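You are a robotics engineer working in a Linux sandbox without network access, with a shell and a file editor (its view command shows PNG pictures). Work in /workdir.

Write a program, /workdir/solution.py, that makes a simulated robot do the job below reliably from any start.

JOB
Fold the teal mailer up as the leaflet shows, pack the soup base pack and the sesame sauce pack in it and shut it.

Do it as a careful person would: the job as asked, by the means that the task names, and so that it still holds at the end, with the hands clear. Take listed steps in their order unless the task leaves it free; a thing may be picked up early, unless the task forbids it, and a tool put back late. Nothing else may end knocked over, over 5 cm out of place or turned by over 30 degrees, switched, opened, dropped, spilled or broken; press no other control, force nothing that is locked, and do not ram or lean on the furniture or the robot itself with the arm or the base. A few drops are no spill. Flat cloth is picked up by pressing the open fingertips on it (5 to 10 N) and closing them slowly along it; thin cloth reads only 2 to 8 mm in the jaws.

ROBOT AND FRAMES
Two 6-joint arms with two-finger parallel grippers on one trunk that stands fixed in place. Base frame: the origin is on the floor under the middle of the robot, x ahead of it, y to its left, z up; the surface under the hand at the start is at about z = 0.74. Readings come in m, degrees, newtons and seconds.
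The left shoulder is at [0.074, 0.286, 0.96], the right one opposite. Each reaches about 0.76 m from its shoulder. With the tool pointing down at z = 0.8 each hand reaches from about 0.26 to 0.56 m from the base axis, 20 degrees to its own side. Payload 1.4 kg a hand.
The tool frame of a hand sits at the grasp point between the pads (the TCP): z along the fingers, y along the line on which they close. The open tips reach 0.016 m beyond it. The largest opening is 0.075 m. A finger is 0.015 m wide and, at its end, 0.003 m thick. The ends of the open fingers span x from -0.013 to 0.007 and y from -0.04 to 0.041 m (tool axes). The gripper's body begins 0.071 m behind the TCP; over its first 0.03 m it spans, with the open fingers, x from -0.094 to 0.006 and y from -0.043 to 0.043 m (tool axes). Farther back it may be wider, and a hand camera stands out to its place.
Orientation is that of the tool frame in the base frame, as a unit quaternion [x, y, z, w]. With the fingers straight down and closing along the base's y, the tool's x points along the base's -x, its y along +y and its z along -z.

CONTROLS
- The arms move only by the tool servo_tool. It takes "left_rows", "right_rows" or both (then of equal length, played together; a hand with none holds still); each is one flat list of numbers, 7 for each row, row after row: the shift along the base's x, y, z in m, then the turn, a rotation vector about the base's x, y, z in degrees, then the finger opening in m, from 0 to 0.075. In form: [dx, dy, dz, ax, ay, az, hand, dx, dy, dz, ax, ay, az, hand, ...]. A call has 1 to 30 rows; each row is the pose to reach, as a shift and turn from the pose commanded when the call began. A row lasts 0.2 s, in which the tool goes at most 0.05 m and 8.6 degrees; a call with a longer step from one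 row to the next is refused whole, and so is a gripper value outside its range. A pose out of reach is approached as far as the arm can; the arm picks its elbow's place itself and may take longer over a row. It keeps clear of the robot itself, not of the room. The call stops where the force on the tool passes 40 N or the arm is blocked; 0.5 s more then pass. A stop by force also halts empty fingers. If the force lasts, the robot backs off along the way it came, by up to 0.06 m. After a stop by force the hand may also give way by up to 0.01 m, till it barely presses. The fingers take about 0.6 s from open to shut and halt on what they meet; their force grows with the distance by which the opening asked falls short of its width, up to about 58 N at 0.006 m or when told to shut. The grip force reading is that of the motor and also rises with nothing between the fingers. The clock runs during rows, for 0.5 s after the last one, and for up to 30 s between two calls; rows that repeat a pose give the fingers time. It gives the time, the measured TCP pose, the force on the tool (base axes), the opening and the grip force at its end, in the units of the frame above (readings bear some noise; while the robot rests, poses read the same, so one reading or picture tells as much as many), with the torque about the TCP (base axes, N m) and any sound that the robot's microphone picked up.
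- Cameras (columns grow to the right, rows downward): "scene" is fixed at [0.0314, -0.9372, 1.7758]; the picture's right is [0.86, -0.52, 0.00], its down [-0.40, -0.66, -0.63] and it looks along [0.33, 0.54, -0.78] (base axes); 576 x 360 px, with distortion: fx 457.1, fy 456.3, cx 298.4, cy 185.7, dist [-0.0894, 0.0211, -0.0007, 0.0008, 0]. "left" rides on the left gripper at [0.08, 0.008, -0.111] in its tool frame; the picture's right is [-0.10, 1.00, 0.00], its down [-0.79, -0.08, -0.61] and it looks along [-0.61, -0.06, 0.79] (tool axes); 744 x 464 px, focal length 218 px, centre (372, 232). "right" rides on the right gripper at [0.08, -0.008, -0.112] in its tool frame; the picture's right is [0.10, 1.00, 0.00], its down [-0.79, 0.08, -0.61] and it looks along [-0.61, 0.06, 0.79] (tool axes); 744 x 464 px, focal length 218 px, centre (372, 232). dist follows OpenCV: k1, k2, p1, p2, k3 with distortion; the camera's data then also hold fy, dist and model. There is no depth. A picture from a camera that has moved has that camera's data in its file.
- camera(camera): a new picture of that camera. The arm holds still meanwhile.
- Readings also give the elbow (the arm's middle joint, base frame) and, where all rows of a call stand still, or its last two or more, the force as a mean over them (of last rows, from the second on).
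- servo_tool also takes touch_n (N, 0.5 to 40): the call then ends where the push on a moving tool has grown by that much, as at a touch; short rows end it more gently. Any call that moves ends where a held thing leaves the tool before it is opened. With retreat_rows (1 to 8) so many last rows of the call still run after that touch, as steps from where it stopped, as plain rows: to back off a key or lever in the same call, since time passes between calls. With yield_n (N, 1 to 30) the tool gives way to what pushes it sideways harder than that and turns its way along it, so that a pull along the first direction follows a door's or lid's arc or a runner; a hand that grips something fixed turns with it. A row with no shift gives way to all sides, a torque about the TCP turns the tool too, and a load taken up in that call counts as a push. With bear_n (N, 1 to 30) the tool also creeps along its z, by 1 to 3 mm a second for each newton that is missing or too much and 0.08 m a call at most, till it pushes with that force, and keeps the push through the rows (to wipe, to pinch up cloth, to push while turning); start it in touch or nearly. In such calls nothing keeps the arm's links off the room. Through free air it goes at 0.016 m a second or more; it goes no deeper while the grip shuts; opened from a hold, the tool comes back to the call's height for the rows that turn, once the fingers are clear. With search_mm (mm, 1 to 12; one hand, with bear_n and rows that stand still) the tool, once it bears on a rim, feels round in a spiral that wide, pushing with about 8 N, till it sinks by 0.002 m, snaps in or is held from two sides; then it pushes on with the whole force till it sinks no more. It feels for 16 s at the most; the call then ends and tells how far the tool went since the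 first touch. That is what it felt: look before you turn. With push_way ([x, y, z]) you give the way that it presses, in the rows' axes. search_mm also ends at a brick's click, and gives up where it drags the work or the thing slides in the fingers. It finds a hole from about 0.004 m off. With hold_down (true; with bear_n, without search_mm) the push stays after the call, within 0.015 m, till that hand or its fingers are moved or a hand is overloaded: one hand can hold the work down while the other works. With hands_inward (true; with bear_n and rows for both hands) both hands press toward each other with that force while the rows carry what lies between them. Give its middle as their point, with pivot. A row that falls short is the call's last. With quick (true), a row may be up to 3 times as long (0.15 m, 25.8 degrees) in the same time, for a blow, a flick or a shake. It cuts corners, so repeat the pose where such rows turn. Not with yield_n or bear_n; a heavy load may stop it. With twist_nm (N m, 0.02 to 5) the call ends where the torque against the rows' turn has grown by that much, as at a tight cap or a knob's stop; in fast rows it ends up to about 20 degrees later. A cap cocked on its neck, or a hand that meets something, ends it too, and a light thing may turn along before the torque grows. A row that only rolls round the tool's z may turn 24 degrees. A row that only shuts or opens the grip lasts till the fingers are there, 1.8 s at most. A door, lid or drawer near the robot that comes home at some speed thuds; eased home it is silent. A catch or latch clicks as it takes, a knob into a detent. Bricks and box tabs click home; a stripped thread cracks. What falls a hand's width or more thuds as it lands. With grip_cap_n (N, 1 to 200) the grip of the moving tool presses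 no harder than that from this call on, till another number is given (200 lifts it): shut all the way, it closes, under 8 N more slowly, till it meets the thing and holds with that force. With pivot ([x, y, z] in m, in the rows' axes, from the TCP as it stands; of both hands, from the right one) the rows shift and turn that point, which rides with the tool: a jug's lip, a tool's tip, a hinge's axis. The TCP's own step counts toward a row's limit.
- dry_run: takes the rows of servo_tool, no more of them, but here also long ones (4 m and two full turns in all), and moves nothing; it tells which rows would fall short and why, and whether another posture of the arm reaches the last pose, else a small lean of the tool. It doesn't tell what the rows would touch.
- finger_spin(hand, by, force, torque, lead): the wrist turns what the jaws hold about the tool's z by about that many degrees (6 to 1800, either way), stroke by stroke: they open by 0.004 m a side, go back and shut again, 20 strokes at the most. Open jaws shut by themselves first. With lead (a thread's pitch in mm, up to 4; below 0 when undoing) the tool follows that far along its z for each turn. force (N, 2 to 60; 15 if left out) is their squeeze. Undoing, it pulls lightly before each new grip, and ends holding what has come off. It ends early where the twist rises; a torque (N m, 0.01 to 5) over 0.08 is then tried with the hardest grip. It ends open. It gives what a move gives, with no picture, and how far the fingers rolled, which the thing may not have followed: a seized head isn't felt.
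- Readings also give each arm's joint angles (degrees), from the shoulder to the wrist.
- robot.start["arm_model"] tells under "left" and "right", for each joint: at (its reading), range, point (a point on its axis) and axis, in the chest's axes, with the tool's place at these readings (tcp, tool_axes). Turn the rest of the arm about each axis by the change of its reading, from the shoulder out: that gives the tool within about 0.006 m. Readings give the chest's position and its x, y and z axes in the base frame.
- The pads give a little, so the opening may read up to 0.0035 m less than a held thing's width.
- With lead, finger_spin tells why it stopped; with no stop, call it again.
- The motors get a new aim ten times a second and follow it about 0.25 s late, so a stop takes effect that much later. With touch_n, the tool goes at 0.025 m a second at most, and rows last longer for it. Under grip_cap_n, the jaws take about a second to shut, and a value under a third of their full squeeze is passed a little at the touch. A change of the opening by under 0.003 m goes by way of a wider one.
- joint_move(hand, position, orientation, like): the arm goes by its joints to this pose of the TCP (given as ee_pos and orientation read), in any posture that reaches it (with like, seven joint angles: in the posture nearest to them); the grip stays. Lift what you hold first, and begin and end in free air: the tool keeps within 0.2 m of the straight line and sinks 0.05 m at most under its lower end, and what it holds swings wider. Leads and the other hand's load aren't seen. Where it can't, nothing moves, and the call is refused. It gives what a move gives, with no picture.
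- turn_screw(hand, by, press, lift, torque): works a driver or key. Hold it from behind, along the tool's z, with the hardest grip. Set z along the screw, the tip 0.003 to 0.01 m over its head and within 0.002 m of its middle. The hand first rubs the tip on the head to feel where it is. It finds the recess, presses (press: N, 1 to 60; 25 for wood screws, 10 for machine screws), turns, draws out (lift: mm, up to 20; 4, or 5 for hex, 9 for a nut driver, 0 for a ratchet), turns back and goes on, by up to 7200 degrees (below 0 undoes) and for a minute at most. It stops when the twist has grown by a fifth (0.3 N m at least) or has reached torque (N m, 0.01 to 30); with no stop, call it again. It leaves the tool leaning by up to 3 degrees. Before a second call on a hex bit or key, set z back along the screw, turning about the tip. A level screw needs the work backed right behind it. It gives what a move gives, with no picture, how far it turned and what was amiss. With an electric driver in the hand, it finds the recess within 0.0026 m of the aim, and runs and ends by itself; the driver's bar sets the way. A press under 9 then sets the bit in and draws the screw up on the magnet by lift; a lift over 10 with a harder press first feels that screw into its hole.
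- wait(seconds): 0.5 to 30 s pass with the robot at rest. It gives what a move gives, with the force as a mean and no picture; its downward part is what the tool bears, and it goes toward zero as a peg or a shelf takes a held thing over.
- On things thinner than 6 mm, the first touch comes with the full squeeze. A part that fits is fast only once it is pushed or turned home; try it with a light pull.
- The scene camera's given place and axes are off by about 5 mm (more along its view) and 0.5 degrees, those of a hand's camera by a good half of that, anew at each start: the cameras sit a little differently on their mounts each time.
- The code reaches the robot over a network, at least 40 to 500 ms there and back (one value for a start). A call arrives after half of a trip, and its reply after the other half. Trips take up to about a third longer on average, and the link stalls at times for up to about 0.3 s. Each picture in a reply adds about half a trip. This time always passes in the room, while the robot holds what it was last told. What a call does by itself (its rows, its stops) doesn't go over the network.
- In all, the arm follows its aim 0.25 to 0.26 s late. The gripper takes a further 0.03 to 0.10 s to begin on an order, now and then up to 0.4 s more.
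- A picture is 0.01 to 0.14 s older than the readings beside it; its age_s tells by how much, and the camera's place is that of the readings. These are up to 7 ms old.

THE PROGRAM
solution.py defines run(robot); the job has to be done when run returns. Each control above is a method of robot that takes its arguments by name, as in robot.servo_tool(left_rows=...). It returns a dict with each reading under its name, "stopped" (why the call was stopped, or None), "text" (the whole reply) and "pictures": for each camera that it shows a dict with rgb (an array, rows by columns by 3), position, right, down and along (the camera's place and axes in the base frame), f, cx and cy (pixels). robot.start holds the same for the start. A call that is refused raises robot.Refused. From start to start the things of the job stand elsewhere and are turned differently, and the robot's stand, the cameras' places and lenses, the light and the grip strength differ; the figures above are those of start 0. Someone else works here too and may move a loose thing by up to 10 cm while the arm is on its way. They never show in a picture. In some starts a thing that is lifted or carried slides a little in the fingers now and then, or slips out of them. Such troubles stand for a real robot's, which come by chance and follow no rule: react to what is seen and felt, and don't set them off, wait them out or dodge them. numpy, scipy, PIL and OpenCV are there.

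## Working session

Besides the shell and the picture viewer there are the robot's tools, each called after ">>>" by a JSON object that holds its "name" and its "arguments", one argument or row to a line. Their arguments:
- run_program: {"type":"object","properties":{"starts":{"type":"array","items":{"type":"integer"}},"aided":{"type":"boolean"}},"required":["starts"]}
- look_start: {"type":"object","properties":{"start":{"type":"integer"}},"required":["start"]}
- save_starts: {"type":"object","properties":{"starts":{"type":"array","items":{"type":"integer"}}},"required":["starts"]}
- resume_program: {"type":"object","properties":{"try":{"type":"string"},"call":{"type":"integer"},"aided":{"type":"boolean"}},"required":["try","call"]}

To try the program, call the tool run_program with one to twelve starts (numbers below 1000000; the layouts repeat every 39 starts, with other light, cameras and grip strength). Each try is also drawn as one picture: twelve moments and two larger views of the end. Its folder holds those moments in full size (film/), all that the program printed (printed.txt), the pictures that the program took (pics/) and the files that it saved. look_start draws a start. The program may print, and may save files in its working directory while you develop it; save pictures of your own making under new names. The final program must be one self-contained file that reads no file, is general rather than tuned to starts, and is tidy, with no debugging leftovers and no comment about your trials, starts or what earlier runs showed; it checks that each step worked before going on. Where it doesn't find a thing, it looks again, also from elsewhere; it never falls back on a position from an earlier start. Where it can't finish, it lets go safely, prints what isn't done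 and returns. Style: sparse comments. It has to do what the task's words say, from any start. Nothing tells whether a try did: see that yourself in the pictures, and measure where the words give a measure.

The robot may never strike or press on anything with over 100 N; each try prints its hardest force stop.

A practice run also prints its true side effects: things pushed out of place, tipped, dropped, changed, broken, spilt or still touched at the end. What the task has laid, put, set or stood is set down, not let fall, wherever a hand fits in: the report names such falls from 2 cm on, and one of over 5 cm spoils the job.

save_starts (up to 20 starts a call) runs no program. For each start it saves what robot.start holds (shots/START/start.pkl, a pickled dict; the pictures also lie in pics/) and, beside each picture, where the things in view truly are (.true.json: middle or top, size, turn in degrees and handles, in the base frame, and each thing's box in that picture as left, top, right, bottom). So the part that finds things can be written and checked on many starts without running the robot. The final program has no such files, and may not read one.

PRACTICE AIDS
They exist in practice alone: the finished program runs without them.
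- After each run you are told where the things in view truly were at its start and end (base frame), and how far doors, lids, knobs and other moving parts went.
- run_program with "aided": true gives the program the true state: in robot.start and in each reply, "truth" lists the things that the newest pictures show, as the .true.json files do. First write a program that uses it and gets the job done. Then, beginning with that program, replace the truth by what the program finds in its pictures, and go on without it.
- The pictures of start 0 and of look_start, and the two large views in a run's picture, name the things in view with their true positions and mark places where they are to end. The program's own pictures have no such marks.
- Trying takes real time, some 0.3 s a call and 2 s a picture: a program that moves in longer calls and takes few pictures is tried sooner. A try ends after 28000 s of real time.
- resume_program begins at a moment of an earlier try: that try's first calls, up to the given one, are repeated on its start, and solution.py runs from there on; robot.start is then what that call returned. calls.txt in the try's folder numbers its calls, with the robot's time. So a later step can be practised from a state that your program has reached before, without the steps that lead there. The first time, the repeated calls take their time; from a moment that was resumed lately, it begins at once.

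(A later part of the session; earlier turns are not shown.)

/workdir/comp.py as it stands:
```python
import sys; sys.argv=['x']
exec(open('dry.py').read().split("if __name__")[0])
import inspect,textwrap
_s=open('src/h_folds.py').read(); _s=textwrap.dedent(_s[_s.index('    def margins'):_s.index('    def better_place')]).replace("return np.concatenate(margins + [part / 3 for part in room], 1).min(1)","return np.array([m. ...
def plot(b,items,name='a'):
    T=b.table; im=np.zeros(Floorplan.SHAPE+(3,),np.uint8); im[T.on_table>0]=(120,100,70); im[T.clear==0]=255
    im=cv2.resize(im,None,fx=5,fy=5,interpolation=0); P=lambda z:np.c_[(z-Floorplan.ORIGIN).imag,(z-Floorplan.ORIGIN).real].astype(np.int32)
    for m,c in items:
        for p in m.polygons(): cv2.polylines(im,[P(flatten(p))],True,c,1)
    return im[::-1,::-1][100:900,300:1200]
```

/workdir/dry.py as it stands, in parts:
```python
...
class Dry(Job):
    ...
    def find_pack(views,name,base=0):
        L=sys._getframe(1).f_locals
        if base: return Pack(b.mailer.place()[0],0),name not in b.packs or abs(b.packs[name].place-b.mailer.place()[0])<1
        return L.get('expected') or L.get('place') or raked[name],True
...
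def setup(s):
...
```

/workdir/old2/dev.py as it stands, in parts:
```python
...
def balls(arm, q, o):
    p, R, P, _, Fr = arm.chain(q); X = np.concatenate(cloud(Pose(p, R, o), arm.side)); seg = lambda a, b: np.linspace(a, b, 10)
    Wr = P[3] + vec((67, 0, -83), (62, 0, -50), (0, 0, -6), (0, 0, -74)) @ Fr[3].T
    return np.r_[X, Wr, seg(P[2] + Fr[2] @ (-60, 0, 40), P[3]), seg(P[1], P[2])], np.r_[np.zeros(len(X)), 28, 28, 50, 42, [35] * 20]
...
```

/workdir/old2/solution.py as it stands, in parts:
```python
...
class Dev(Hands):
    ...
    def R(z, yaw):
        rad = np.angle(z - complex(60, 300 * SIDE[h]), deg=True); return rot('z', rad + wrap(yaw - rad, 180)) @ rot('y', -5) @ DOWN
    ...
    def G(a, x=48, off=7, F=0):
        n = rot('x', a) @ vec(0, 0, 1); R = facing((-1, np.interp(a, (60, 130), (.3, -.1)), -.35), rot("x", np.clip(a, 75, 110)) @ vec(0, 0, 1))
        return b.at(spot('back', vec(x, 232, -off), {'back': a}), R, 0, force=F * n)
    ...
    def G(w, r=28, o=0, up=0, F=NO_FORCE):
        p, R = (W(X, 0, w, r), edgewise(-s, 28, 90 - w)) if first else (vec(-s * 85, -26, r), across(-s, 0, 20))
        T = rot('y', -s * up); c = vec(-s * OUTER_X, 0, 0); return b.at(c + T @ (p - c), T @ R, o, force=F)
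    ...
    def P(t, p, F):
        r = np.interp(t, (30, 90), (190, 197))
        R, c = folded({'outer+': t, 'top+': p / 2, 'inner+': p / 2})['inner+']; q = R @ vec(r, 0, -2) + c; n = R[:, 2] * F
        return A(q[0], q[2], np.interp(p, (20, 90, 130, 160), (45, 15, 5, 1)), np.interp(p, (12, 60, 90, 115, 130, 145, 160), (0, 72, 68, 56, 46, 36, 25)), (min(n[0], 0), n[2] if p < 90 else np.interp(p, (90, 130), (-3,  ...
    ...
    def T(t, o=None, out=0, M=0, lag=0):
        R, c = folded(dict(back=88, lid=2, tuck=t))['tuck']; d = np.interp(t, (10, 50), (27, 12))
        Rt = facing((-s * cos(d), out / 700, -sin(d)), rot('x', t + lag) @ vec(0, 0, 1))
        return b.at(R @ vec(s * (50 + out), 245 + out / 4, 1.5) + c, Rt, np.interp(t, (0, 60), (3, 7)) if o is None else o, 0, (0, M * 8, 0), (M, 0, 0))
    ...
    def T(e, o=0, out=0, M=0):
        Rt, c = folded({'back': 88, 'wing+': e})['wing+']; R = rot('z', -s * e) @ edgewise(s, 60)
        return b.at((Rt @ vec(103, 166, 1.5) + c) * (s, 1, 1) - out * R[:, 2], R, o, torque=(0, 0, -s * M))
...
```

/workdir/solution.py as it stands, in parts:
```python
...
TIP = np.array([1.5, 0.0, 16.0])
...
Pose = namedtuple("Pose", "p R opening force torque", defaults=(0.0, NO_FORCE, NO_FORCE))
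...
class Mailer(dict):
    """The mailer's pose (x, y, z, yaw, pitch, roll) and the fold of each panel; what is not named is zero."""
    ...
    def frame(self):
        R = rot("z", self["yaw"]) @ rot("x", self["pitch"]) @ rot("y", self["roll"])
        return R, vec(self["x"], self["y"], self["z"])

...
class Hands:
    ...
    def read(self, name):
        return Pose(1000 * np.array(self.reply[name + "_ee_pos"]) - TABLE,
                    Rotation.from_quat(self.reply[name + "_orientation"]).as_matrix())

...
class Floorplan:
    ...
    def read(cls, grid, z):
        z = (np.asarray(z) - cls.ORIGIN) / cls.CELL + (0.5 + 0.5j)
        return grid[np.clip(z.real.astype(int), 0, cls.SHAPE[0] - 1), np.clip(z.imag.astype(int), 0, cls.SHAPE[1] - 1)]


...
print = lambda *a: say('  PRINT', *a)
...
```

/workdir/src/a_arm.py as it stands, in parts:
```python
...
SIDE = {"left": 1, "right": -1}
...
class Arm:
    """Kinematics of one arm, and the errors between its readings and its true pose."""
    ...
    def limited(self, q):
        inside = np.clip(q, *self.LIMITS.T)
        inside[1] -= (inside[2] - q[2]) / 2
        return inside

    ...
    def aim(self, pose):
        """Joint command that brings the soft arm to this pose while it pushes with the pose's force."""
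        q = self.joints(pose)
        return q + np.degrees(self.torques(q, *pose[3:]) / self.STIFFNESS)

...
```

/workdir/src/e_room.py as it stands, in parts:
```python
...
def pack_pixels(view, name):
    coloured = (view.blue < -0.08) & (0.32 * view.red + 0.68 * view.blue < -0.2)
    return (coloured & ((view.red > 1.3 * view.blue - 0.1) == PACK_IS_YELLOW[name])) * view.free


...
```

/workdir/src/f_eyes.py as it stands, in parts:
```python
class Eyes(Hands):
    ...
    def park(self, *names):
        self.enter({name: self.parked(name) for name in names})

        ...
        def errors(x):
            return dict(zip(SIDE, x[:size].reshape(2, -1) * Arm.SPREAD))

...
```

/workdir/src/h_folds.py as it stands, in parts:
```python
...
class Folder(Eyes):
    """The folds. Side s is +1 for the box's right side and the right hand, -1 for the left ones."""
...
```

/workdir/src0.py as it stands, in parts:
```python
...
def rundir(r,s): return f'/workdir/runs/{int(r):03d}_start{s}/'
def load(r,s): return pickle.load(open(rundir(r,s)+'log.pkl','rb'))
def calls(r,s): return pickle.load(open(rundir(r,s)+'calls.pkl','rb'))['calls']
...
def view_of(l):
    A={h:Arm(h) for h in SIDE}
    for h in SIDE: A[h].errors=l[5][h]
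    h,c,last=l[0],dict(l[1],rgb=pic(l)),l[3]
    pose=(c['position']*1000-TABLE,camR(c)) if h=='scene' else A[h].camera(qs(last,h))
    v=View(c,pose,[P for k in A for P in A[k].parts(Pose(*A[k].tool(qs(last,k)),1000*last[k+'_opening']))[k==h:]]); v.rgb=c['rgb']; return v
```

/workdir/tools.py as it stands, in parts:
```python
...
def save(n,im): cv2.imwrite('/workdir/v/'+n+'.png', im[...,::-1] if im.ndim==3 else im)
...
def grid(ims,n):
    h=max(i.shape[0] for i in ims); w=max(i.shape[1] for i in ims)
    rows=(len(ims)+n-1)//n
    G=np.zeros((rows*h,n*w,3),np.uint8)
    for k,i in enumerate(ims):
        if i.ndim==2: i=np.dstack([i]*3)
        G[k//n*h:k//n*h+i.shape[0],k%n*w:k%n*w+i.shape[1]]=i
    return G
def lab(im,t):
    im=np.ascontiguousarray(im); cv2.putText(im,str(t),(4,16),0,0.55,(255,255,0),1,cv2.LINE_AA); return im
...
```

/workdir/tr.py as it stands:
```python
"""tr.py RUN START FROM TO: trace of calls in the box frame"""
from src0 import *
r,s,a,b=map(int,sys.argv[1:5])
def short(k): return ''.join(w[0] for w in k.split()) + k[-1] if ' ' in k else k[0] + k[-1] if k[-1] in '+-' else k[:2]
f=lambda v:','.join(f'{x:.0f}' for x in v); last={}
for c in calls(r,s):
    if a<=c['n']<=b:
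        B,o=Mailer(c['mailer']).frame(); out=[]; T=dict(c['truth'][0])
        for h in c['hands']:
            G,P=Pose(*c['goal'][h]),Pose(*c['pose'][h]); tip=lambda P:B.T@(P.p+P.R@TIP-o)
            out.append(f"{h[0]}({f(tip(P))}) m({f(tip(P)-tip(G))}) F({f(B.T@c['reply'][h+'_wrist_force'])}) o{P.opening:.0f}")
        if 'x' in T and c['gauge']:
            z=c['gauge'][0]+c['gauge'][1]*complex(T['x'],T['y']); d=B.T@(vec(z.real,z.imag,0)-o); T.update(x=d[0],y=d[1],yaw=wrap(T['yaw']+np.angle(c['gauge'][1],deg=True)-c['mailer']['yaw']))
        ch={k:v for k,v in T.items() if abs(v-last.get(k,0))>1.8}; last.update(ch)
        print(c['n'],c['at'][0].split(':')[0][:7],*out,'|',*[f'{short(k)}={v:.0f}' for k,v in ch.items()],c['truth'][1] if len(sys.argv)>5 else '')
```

```bash
cd /workdir && python3 tr.py 73 17 205 235; echo; python3 tr.py 73 0 186 203
```

```text
206 enter l(-52,-92,73) m(1,-1,-1) F(-1,-2,0) o66 r(-32,96,79) m(3,-2,-1) F(2,-0,0) o0 | 
207 pin r(-34,97,22) m(1,-1,-0) F(-1,0,0) o0 | 
208 pin r(-24,97,4) m(11,-1,-1) F(0,-0,20) o0 | 
209 raise_f l(-53,-84,9) m(-0,-2,-1) F(-0,-5,2) o66 | 
210 settle l(-53,-81,10) m(0,1,-0) F(-0,-2,-1) o66 | 
211 settle l(-51,-80,10) m(2,2,0) F(0,1,-1) o66 | 
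212 settle l(-52,-84,8) m(1,-2,-2) F(-0,1,-1) o66 | 
213 raise_f l(-51,-79,4) m(2,-2,-0) F(-0,-8,3) o67 | 
214 raise_f l(-47,-5,128) m(0,28,5) F(0,-6,-2) o66 | 
215 raise_f l(-48,-79,98) m(-0,-0,-3) F(1,2,1) o66 | 
216 raise_f l(-55,-84,11) m(-2,-2,0) F(-1,-5,1) o66 | 
217 settle l(-53,-82,10) m(-0,-0,-1) F(-0,-1,0) o66 | 
218 raise_f l(-50,-79,4) m(2,-2,-1) F(0,-2,2) o67 | 
219 raise_f l(-46,-39,105) m(2,-6,-18) F(-0,-1,-1) o66 | y=10 ti=36 ba=35 fr=12 
220 raise_f l(-45,-77,99) m(2,2,-2) F(-1,5,-1) o66 | y=0 ti=7 ba=7 fr=0 
221 raise_f l(-51,-84,11) m(1,-2,1) F(-1,-2,1) o66 | 
222 settle l(-52,-82,10) m(1,-0,-0) F(1,-2,1) o66 | ti=5 ba=5 
223 settle l(-52,-82,10) m(1,-0,-0) F(1,-2,2) o66 | 
224 settle l(-53,-82,10) m(0,1,-0) F(2,-2,0) o66 | 
225 raise_f l(-52,-79,3) m(0,-2,-1) F(1,-8,2) o67 | ti=2 ba=2 
226 raise_f l(-47,-36,104) m(0,-3,-19) F(1,-9,-3) o66 | y=10 ti=36 ba=35 fr=14 
227 raise_f l(-49,-78,98) m(-1,1,-3) F(1,-5,-1) o66 | y=0 ti=8 ba=8 fr=0 
228 raise_f l(-46,-48,31) m(-1,20,9) F(-1,-1,-0) o60 | fr=-2 
229 raise_f l(-44,21,140) m(1,11,9) F(0,-3,-1) o60 | 
230 raise_f l(-45,7,131) m(-0,12,9) F(-0,-6,-0) o0 | 
231 pinch l(-45,7,131) m(-0,12,9) F(-1,-1,-0) o0 | 
232 back_of l(-46,-2,123) m(-1,3,1) F(0,-1,1) o30 | 
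233 back_of l(-47,-33,181) m(-2,1,-5) F(0,1,-2) o30 | 
234 back_of r(-26,86,8) m(9,-12,3) F(1,-1,3) o30 | 
235 back_of r(-16,110,67) m(1,-5,-3) F(1,0,-3) o30 | 

186 pin r(-35,97,23) m(0,-1,1) F(6,-2,1) o0 | 
187 pin r(-28,96,5) m(7,-2,-0) F(1,0,19) o0 | 
188 raise_f l(-53,-83,11) m(-0,-1,1) F(-0,-2,1) o66 | 
189 settle l(-53,-82,10) m(-0,1,-0) F(-1,-2,-0) o66 | 
190 raise_f l(-53,-79,4) m(0,-1,-0) F(0,-5,3) o66 | 
191 raise_f l(-47,-4,127) m(1,29,5) F(-0,-2,-1) o66 | 
192 raise_f l(-47,-78,99) m(0,1,-2) F(1,5,0) o66 | 
193 raise_f l(-52,-82,10) m(1,0,-0) F(-1,-4,1) o66 | 
194 raise_f l(-53,-79,4) m(0,-1,-0) F(-1,-6,2) o66 | 
195 raise_f l(-47,-31,114) m(1,2,-8) F(-0,-3,0) o66 | y=13 ti=42 ba=42 fr=6 
196 raise_f l(-46,-84,50) m(2,-0,-3) F(-1,3,-1) o66 | y=2 ti=16 ba=16 fr=1 
197 raise_f l(-45,-58,28) m(0,10,7) F(0,-7,2) o60 | ti=18 
198 raise_f l(-43,8,127) m(2,-2,-4) F(-1,-8,-1) o60 | y=24 ti=57 ba=57 fr=4 
199 raise_f l(-44,-5,120) m(1,-0,-2) F(-0,-2,-1) o2 | y=29 ti=64 ba=64 fr=1 
200 pinch l(-44,-5,120) m(1,-0,-2) F(-0,-2,0) o2 | 
201 rise r(-32,98,29) m(3,-0,-6) F(0,-1,-2) o0 | y=42 ti=58 fr=5 ba=52 li=4 
202 raise_f r(200,148,108) m(-0,-2,-2) F(3,-3,-1) o0 | y=45 
203 raise_f l(-43,-30,29) m(2,11,-0) F(-1,-12,4) o2 | y=11 ti=0 fr=107 ba=29 
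```

```bash
cd /workdir && cat > pr.py <<'E'
from src0 import *
r=int(sys.argv[1]); src=open(rundir(r,sys.argv[2])+'solution.py').read().split('\n') if 0 else open('solution.py').read().split('\n')
f=lambda v:','.join(f'{x:.0f}' for x in v)
for s in map(int,sys.argv[2:]):
    C=calls(r,s); out=[]
    for a,c in zip(C,C[1:]):
        if 'map(pry' in src[int(c['at'][0].split(':')[1])-1]:
            B,o=Mailer(c['mailer']).frame(); m=lambda c:B.T@((P:=Pose(*c['pose']['left'])).p+P.R@TIP-(G:=Pose(*c['goal']['left'])).p-G.R@TIP); T=c['truth'][0]
            out.append(f"[{m(a).round(1)[1:]} F{f((B.T@a['reply']['left_wrist_force'])[1:])} > m{f(m(c)[1:])} b{T.get('back',-1):.0f} f{T.get('front',-1):.0f}]")
    print(s,f((c['mailer']['x'],c['mailer']['y'],c['mailer']['yaw'])) if 0 else '',*out)
E
python3 pr.py 73 0 6 9 11 15 17 19 21 33 38; ls runs/073_start0
```

```text
0  [[-1.2 -0.2] F-5,3 > m29,5 b-0 f1] [[-1.2 -0.2] F-6,2 > m2,-8 b42 f6]
6  [[-2.1 -0.4] F-4,4 > m2,-6 b43 f6]
9  [[-1.2 -0.8] F-5,3 > m12,-0 b46 f6]
11  [[-1.2 -0.3] F-7,4 > m29,6 b-0 f1] [[-1.6 -0.6] F-8,2 > m2,-7 b42 f6]
15  [[-1.7 -0.2] F-9,4 > m0,-10 b41 f6]
17  [[-1.8 -0.4] F-8,3 > m28,5 b-0 f1] [[-1.8 -0.6] F-2,2 > m-6,-18 b35 f12] [[-1.7 -1. ] F-8,2 > m-3,-19 b35 f14] [[-2.  -0.9] F-3,3 > m-4,-19 b35 f14] [[-1.8 -0.6] F-6,3 > m-3,-18 b35 f14] [[-1.5 -0.7] F-6,3 > m-1,-22 b34 f15]
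19  [[-1.5 -1. ] F-5,3 > m31,7 b-0 f1] [[-1.6 -1.6] F-7,3 > m11,-1 b46 f6]
21  [[-0.9 -0.2] F-4,5 > m24,-0 b-0 f1] [[-0.8 -0.2] F-5,2 > m0,-8 b41 f6]
33  [[-2.2 -0.6] F-8,4 > m30,7 b-0 f1] [[-2.3 -0.9] F-8,4 > m7,-6 b42 f6]
38  [[-1.5 -0.2] F-6,3 > m29,6 b0 f1] [[-1.6 -0.2] F-5,4 > m6,-7 b44 f6]
calls.pkl
calls.txt
film
film.png
log.pkl
log.txt
pics
printed.txt
solution.py
```

```bash
cd /workdir && python3 tr.py 73 0 456 468; echo; python3 tr.py 73 0 497 510
```

```text
456 enter r(183,56,161) m(2,1,-0) F(-2,-4,-1) o40 | fr=84 fe-=89 i-=97 t-=82 o-=90 be-=89 ba=86 fe+=89 i+=101 t+=78 
457 bend_wi r(103,56,113) m(0,1,-3) F(0,2,-0) o40 | be+=89 o+=90 
458 pinch r(103,55,112) m(-0,-0,-4) F(1,2,1) o2 | li=4 
459 bend_wi r(83,30,114) m(0,-1,-3) F(-0,4,-1) o2 | w+=76 
461 bend_wi r(95,39,116) m(-2,1,-0) F(0,-1,1) o24 | w+=42 li=1 
462 bend_wi r(166,47,128) m(-2,-0,-1) F(-2,-7,2) o38 | 
463 bend_wi r(159,65,115) m(-1,1,-0) F(-0,1,-1) o36 | 
464 bend_wi r(111,64,111) m(1,0,-4) F(1,2,-2) o36 | 
465 bend_wi r(46,47,114) m(1,2,-1) F(3,-3,1) o20 | w+=151 tu=74 
467 bend_wi r(84,27,116) m(-1,1,-2) F(-0,1,-0) o70 | w+=91 
468 bend_wi r(148,26,118) m(-2,0,-0) F(-2,-3,2) o70 | ba=89 

497 bend_wi l(-105,56,121) m(-2,1,5) F(-1,4,1) o40 | fr=84 fe+=89 i+=101 t+=78 o+=90 t-=82 be+=89 be-=89 ba=89 w+=91 o-=90 
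498 pinch l(-105,54,119) m(-2,-1,3) F(0,-1,1) o2 | i-=97 
499 bend_wi l(-83,29,120) m(0,-1,3) F(-1,-1,-2) o2 | w-=76 tu=74 li=6 
501 bend_wi l(-97,38,119) m(-0,-1,2) F(-1,-2,0) o24 | w-=43 li=0 
502 bend_wi l(-166,51,128) m(0,0,2) F(-0,0,0) o37 | ba=83 fe-=89 
503 bend_wi l(-163,65,117) m(-2,1,2) F(4,-6,3) o36 | 
504 bend_wi l(-112,64,112) m(-2,0,-3) F(-3,5,-3) o36 | 
505 bend_wi l(-63,53,114) m(-18,9,-1) F(-7,-1,1) o18 | x=9 y=4 ya=-4 w-=94 li=3 
507 bend_wi l(-85,27,117) m(0,1,-1) F(0,1,-1) o70 | w-=55 
508 bend_wi l(-152,27,121) m(-2,1,3) F(3,-6,2) o70 | ba=85 
509 leave_f r(36,-55,29) m(1,-0,-1) F(-0,-1,-0) o28 | x=5 y=2 ya=-1 
510 leave_f r(35,-63,102) m(0,-0,-4) F(3,-4,-1) o28 | 
```

```bash
cd /workdir && grep -h "pick\|put_down" runs/073_start11/log.txt runs/073_start27/log.txt | cut -c1-150; cat > t1.py <<'E'
from src0 import *
ims=[]
for s,ns,name in ((3,(55,56,58,59,61,63),'soup base pack'),(11,(381,),'soup base pack'),(27,(77,78),'sesame sauce pack')):
    L=load(73,s)['log']
    for l in L:
        if l[4] in ns:
            v=view_of(l); p,w=find_pack([v],name); print(s,l[4],l[0],p and (np.round(p.place),round(p.yaw)),w)
            im=v.rgb.copy(); m=pack_pixels(v,name)>0; im[m^cv2.erode(m.astype(np.uint8),np.ones((3,3)))>0]=(255,0,255); im=(im*(0.6+0.4*v.free[...,None])).astype(np.uint8)
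            ims.append(lab(cv2.resize(im,(500,312),interpolation=cv2.INTER_AREA),f'{s} {l[4]} {l[0]}'))
save('a',grid(ims,3))
E
python3 - < t1.py
```

```text
61 t88 pick soup  (right,0,-22) {'soup': (253, 30, 8, 7, 0), 'sesa': (548, 82, 8, 137, 0)} (242+31j,7)
69 t101 put_down soup  (430-515j,60) (right,0,-22)  
83 t121 pick sesam (left,180,20) {'soup': (446, -507, 8, 60, 0), 'sesa': (548, 82, 8, 137, 0)} (540+79j,135)
91 t133 put_down sesam (380+0j,-43) (left,0,20)  
97 t141 pick sesam (right,180,8) {'soup': (446, -507, 8, 60, 0), 'sesa': (387, 0, 10, 137, 2)} (380-3j,137)
106 t155 put_down sesam (315-515j,-40) (right,0,8)  
379 t781 pick soup  (right,180,8) {'soup': (446, -507, 8, 60, 0), 'sesa': (328, -512, 8, 141, 0)} (454-504j,60)
399 t809 pick soup  (right,180,8) {'soup': (446, -507, 8, 60, 0), 'sesa': (328, -512, 8, 141, 0)} (454-504j,61)
61 t106 pick soup  (right,0,8) {'soup': (353, 13, 8, 18, 0), 'sesa': (550, 11, 8, 158, 0)} (359+11j,17)
68 t118 put_down soup  (405-600j,-41) (right,0,8)  
75 t133 pick sesam (right,0,30) {'soup': (401, -598, 8, -42, 0), 'sesa': (550, 11, 8, 158, 0)} (546-6j,16)
89 t154 pick sesam (right,0,30) {'soup': (401, -598, 8, -42, 0), 'sesa': (550, 11, 8, 158, 0)} (546-6j,15)
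103 t175 pick sesam (right,180,42) {'soup': (401, -598, 8, -42, 0), 'sesa': (550, 11, 8, 158, 0)} (559+6j,158)
110 t189 put_down sesam (310-685j,-57) (right,0,42)  
3 55 left (np.complex128(306+172j), 155) True
3 56 right (np.complex128(306+175j), 154) True
3 58 left (np.complex128(315+166j), 155) False
3 59 right (np.complex128(309+170j), 153) True
3 61 scene (np.complex128(293+133j), 156) True
3 63 right (np.complex128(305+173j), 155) True
11 381 right (np.complex128(433-511j), 60) True
27 77 right (np.complex128(557+7j), 157) True
```

View /workdir/v/a.png

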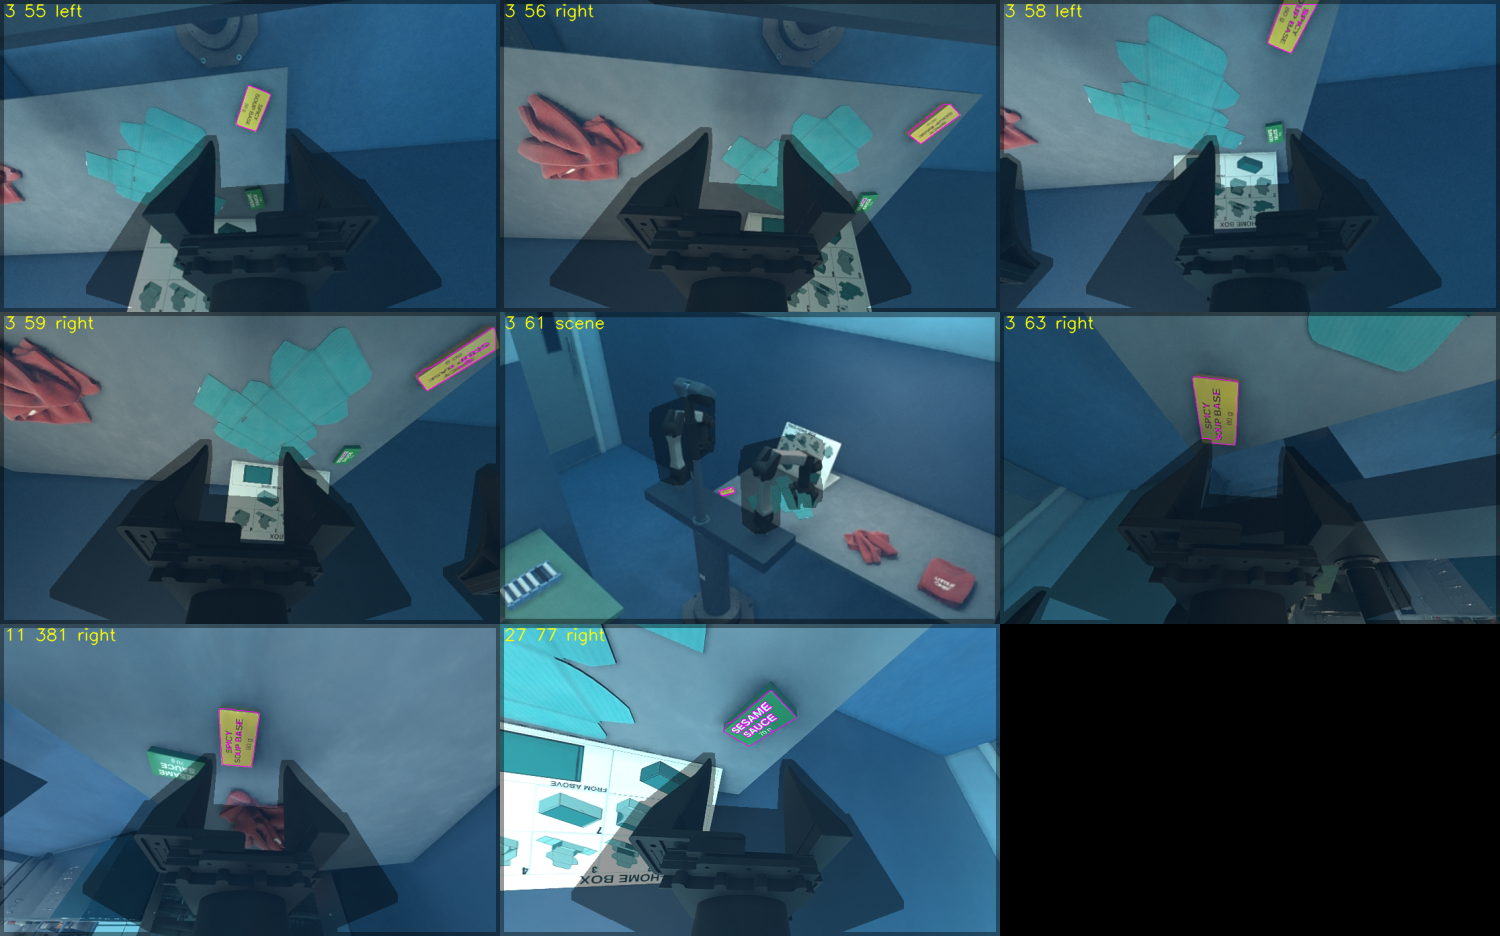

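```bash
cd /workdir && sed -n '/def balls/,/def mark/p' old2/dev.py | head -12; grep "look[3-9]" runs/073_start27/log.txt | cut -c1-80; cat > t1.py <<'E'
exec(open('comp.py').read())
C={c['n']:c for c in calls(73,27)}
A={h:Arm(h) for h in SIDE}
for n in (196,197,198,210,211):
    c=C[n]; K={h:balls(A[h],qs(c['reply'],h),1000*c['reply'][h+'_opening']) for h in SIDE}
    (X,r),(Y,t)=K.values(); D=cdist(X,Y)-r[:,None]-t; i,j=np.unravel_index(D.argmin(),D.shape); print(n,c['at'],D.min().round(),i,j,X[i].round(),Y[j].round(),len(X),qs(c['reply'],'left'),qs(c['reply'],'right'))
for s,n in ((0,187),(6,194),(38,171),(15,216),(21,163),(33,208)):
    c={c['n']:c for c in calls(73,s)}[n]; K={h:balls(A[h],qs(c['reply'],h),1000*c['reply'][h+'_opening']) for h in SIDE}
    (X,r),(Y,t)=K.values(); D=cdist(X,Y)-r[:,None]-t; i,j=np.unravel_index(D.argmin(),D.shape); print(s,n,c['at'],D.min().round(),i,j,round(c['mailer']['yaw']))
for s,n in ((6,236),(6,257),(33,274)):
    c={c['n']:c for c in calls(73,s)}[n]; print(s,n,c['at'],[(np.round(c['pose'][h][0]),qs(c['reply'],h)) for h in SIDE]); print(c['reply']['text'].split('\n')[:2])
E
python3 - < t1.py
```

```text
def balls(arm, q, o):
    p, R, P, _, Fr = arm.chain(q); X = np.concatenate(cloud(Pose(p, R, o), arm.side)); seg = lambda a, b: np.linspace(a, b, 10)
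    Wr = P[3] + vec((67, 0, -83), (62, 0, -50), (0, 0, -6), (0, 0, -74)) @ Fr[3].T
    return np.r_[X, Wr, seg(P[2] + Fr[2] @ (-60, 0, 40), P[3]), seg(P[1], P[2])], np.r_[np.zeros(len(X)), 28, 28, 50, 42, [35] * 20]
def mark(s, tag):
  look3 136 (425,-97,-88) err(1.0,0.0,-0.2)  q 0.97 
  look4 144 (384,-69,-115) err(0.3,-0.3,-0.1)  q 0.96 
  look5 147 (384,-69,-115) err(0.2,-0.2,-0.1)  q 0.96 
  look6 195 (384,-69,-115) err(0.0,0.0,0.0)  q 0.97 
  look7 208 (389,-76,-116) err(0.9,-0.4,-0.2)  q 0.92 
  look8 221 (391,-80,-116) err(0.2,-0.4,-0.0)  q 0.98 
196 ['enter:866', 'raise_front:1071'] 80.0 437 459 [326. -83. 277.] [ 292. -202.  346.] 460 [ 55.2  36.1  92.4  52.3  96.2 -53.9] [ 22.8  61.4  44.2  73.2  67.7 -38.5]
197 ['pin:1017', 'raise_front:1072'] 63.0 437 442 [326. -83. 277.] [ 393. -160.  351.] 460 [ 55.2  36.1  92.4  52.3  96.2 -54. ] [ 22.8  64.2  52.   62.5  67.6 -38.5]
198 ['pin:1018', 'raise_front:1072'] 56.0 437 442 [326. -83. 277.] [ 397. -158.  337.] 460 [ 55.2  36.1  92.4  52.3  96.2 -54. ] [ 22.9  66.2  53.3  60.8  69.7 -38.9]
210 ['pin:1017', 'raise_front:1072'] 57.0 437 442 [329. -90. 278.] [ 399. -166.  338.] 460 [ 55.4  37.7  89.6  53.2  96.2 -54.7] [ 21.5  65.7  54.3  62.4  69.8 -40.1]
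211 ['pin:1018', 'raise_front:1072'] 56.0 437 442 [329. -90. 278.] [ 400. -166.  337.] 460 [ 55.4  37.7  89.6  53.2  96.2 -54.7] [ 21.5  66.   53.9  62.7  70.  -39.9]
0 187 ['pin:1018', 'raise_front:1072'] 86.0 437 445 -134
6 194 ['pin:1018', 'raise_front:1072'] 79.0 437 444 -128
38 171 ['pin:1018', 'raise_front:1072'] 96.0 437 443 -131
15 216 ['pin:1018', 'raise_front:1072'] 93.0 437 444 -134
21 163 ['pin:1018', 'raise_front:1072'] 70.0 437 444 -134
33 208 ['pin:1018', 'raise_front:1072'] 88.0 436 438 -138
6 236 ['enter:866', 'look:896'] [(array([270.,  94., 123.]), array([ 17. ,   3.3, 156.5, -21.6,  44.5,  21.1])), (array([ 268., -291.,  122.]), array([-30.6,  21.6, 129.1,  58.5,  32.6, -63.4]))]
['time: 439.3', 'left_ee_pos: [0.2756, 0.0987, 0.8535]']
6 257 ['enter:866', 'look:896'] [(array([261., 101., 124.]), array([ 16.1,   0.6, 158.4, -19.7,  44.1,  19.9])), (array([ 259., -281.,  120.]), array([-28.6,  19.1, 132.1,  55.7,  33.5, -59.8]))]
['time: 475.0', 'left_ee_pos: [0.2662, 0.1051, 0.8542]']
33 274 ['enter:866', 'look:896'] [(array([274., 143., 116.]), array([  2.9,   5. , 154.5,  -8.1,  33.3,   8.5])), (array([ 271., -247.,  116.]), array([-21.6,  15.9, 137.2,  41.8,  28.6, -51.7]))]
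['time: 523.1', 'left_ee_pos: [0.2758, 0.1462, 0.8533]']
```

```bash
cd /workdir && cat > gaps.py <<'E'
exec(open('comp.py').read())
class G(Rehearsal):
    def move(s,paths,**k):
        for i in range(max(map(len,paths.values()))):
            for h,p in paths.items():
                P=s.goal[h]=p[min(i,len(p)-1)]; s.poses[h]=balls(s.arms[h],s.arms[h].limited(s.arms[h].aim(P)),P.opening)
            if len(s.poses)==2:
                (X,r),(Y,t)=s.poses.values(); s.gap=min(vars(s).get('gap',999),(cdist(X,Y)-r[:,None]-t).min())
b=setup(17); b.park(*SIDE)
for a in b.arms.values(): a.errors[:]=0
for n,f,st,yaws,ideal in (('front',Folder.raise_front,{},(-146,-134,-128,-122,-116),b.SLANTED),('back',Folder.raise_back,dict(front=80,back=28),(-146,-134,-122),b.SLANTED))+tuple((n+str(s),partial(f,s=s),dict(front=80,back=80),(-110,-94,-80),b.SQUARE) for n,f in (('ear',Folder.fold_ears),('side',Folder.roll_side),('wing',Folder.bend_wing)) for s in (1,-1))+(('tuck',Folder.bend_tuck,dict(front=80,back=80),(-110,-94,-80),b.SQUARE),):
    b.mailer=Mailer(st); b.locked={1} if n=='side-1' else set()
    print(n,' | '.join(f'{yaw}: '+' '.join(f'{G(b,f,(ideal[0]+d,yaw)).gap:.0f}' for d in (0,-60j,40j,-40,40)) for yaw in yaws))
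E
python3 - < gaps.py
```

```text
front -146: 46 45 47 49 43 | -134: 41 42 41 44 39 | -128: 40 42 39 43 29 | -122: 37 31 33 43 14 | -116: 25 17 18 38 3
back -146: 149 172 133 170 146 | -134: 193 194 189 192 188 | -122: 192 195 192 192 193
ear1 -110: 32 41 28 34 32 | -94: 37 38 38 35 41 | -80: 31 33 31 31 32
ear-1 -110: 28 28 28 29 27 | -94: 34 38 33 33 37 | -80: 32 26 37 34 30
side1 -110: 28 27 28 27 28 | -94: 25 24 26 25 25 | -80: 23 23 24 23 23
side-1 -110: 63 70 59 62 64 | -94: 78 82 72 76 79 | -80: 79 80 79 79 79
wing1 -110: 69 76 65 68 70 | -94: 72 70 74 69 75 | -80: 66 66 67 65 68
wing-1 -110: 66 67 66 65 67 | -94: 72 69 69 69 74 | -80: 66 61 70 66 67
tuck -110: 90 88 86 87 92 | -94: 82 82 83 81 84 | -80: 82 93 81 83 82
```

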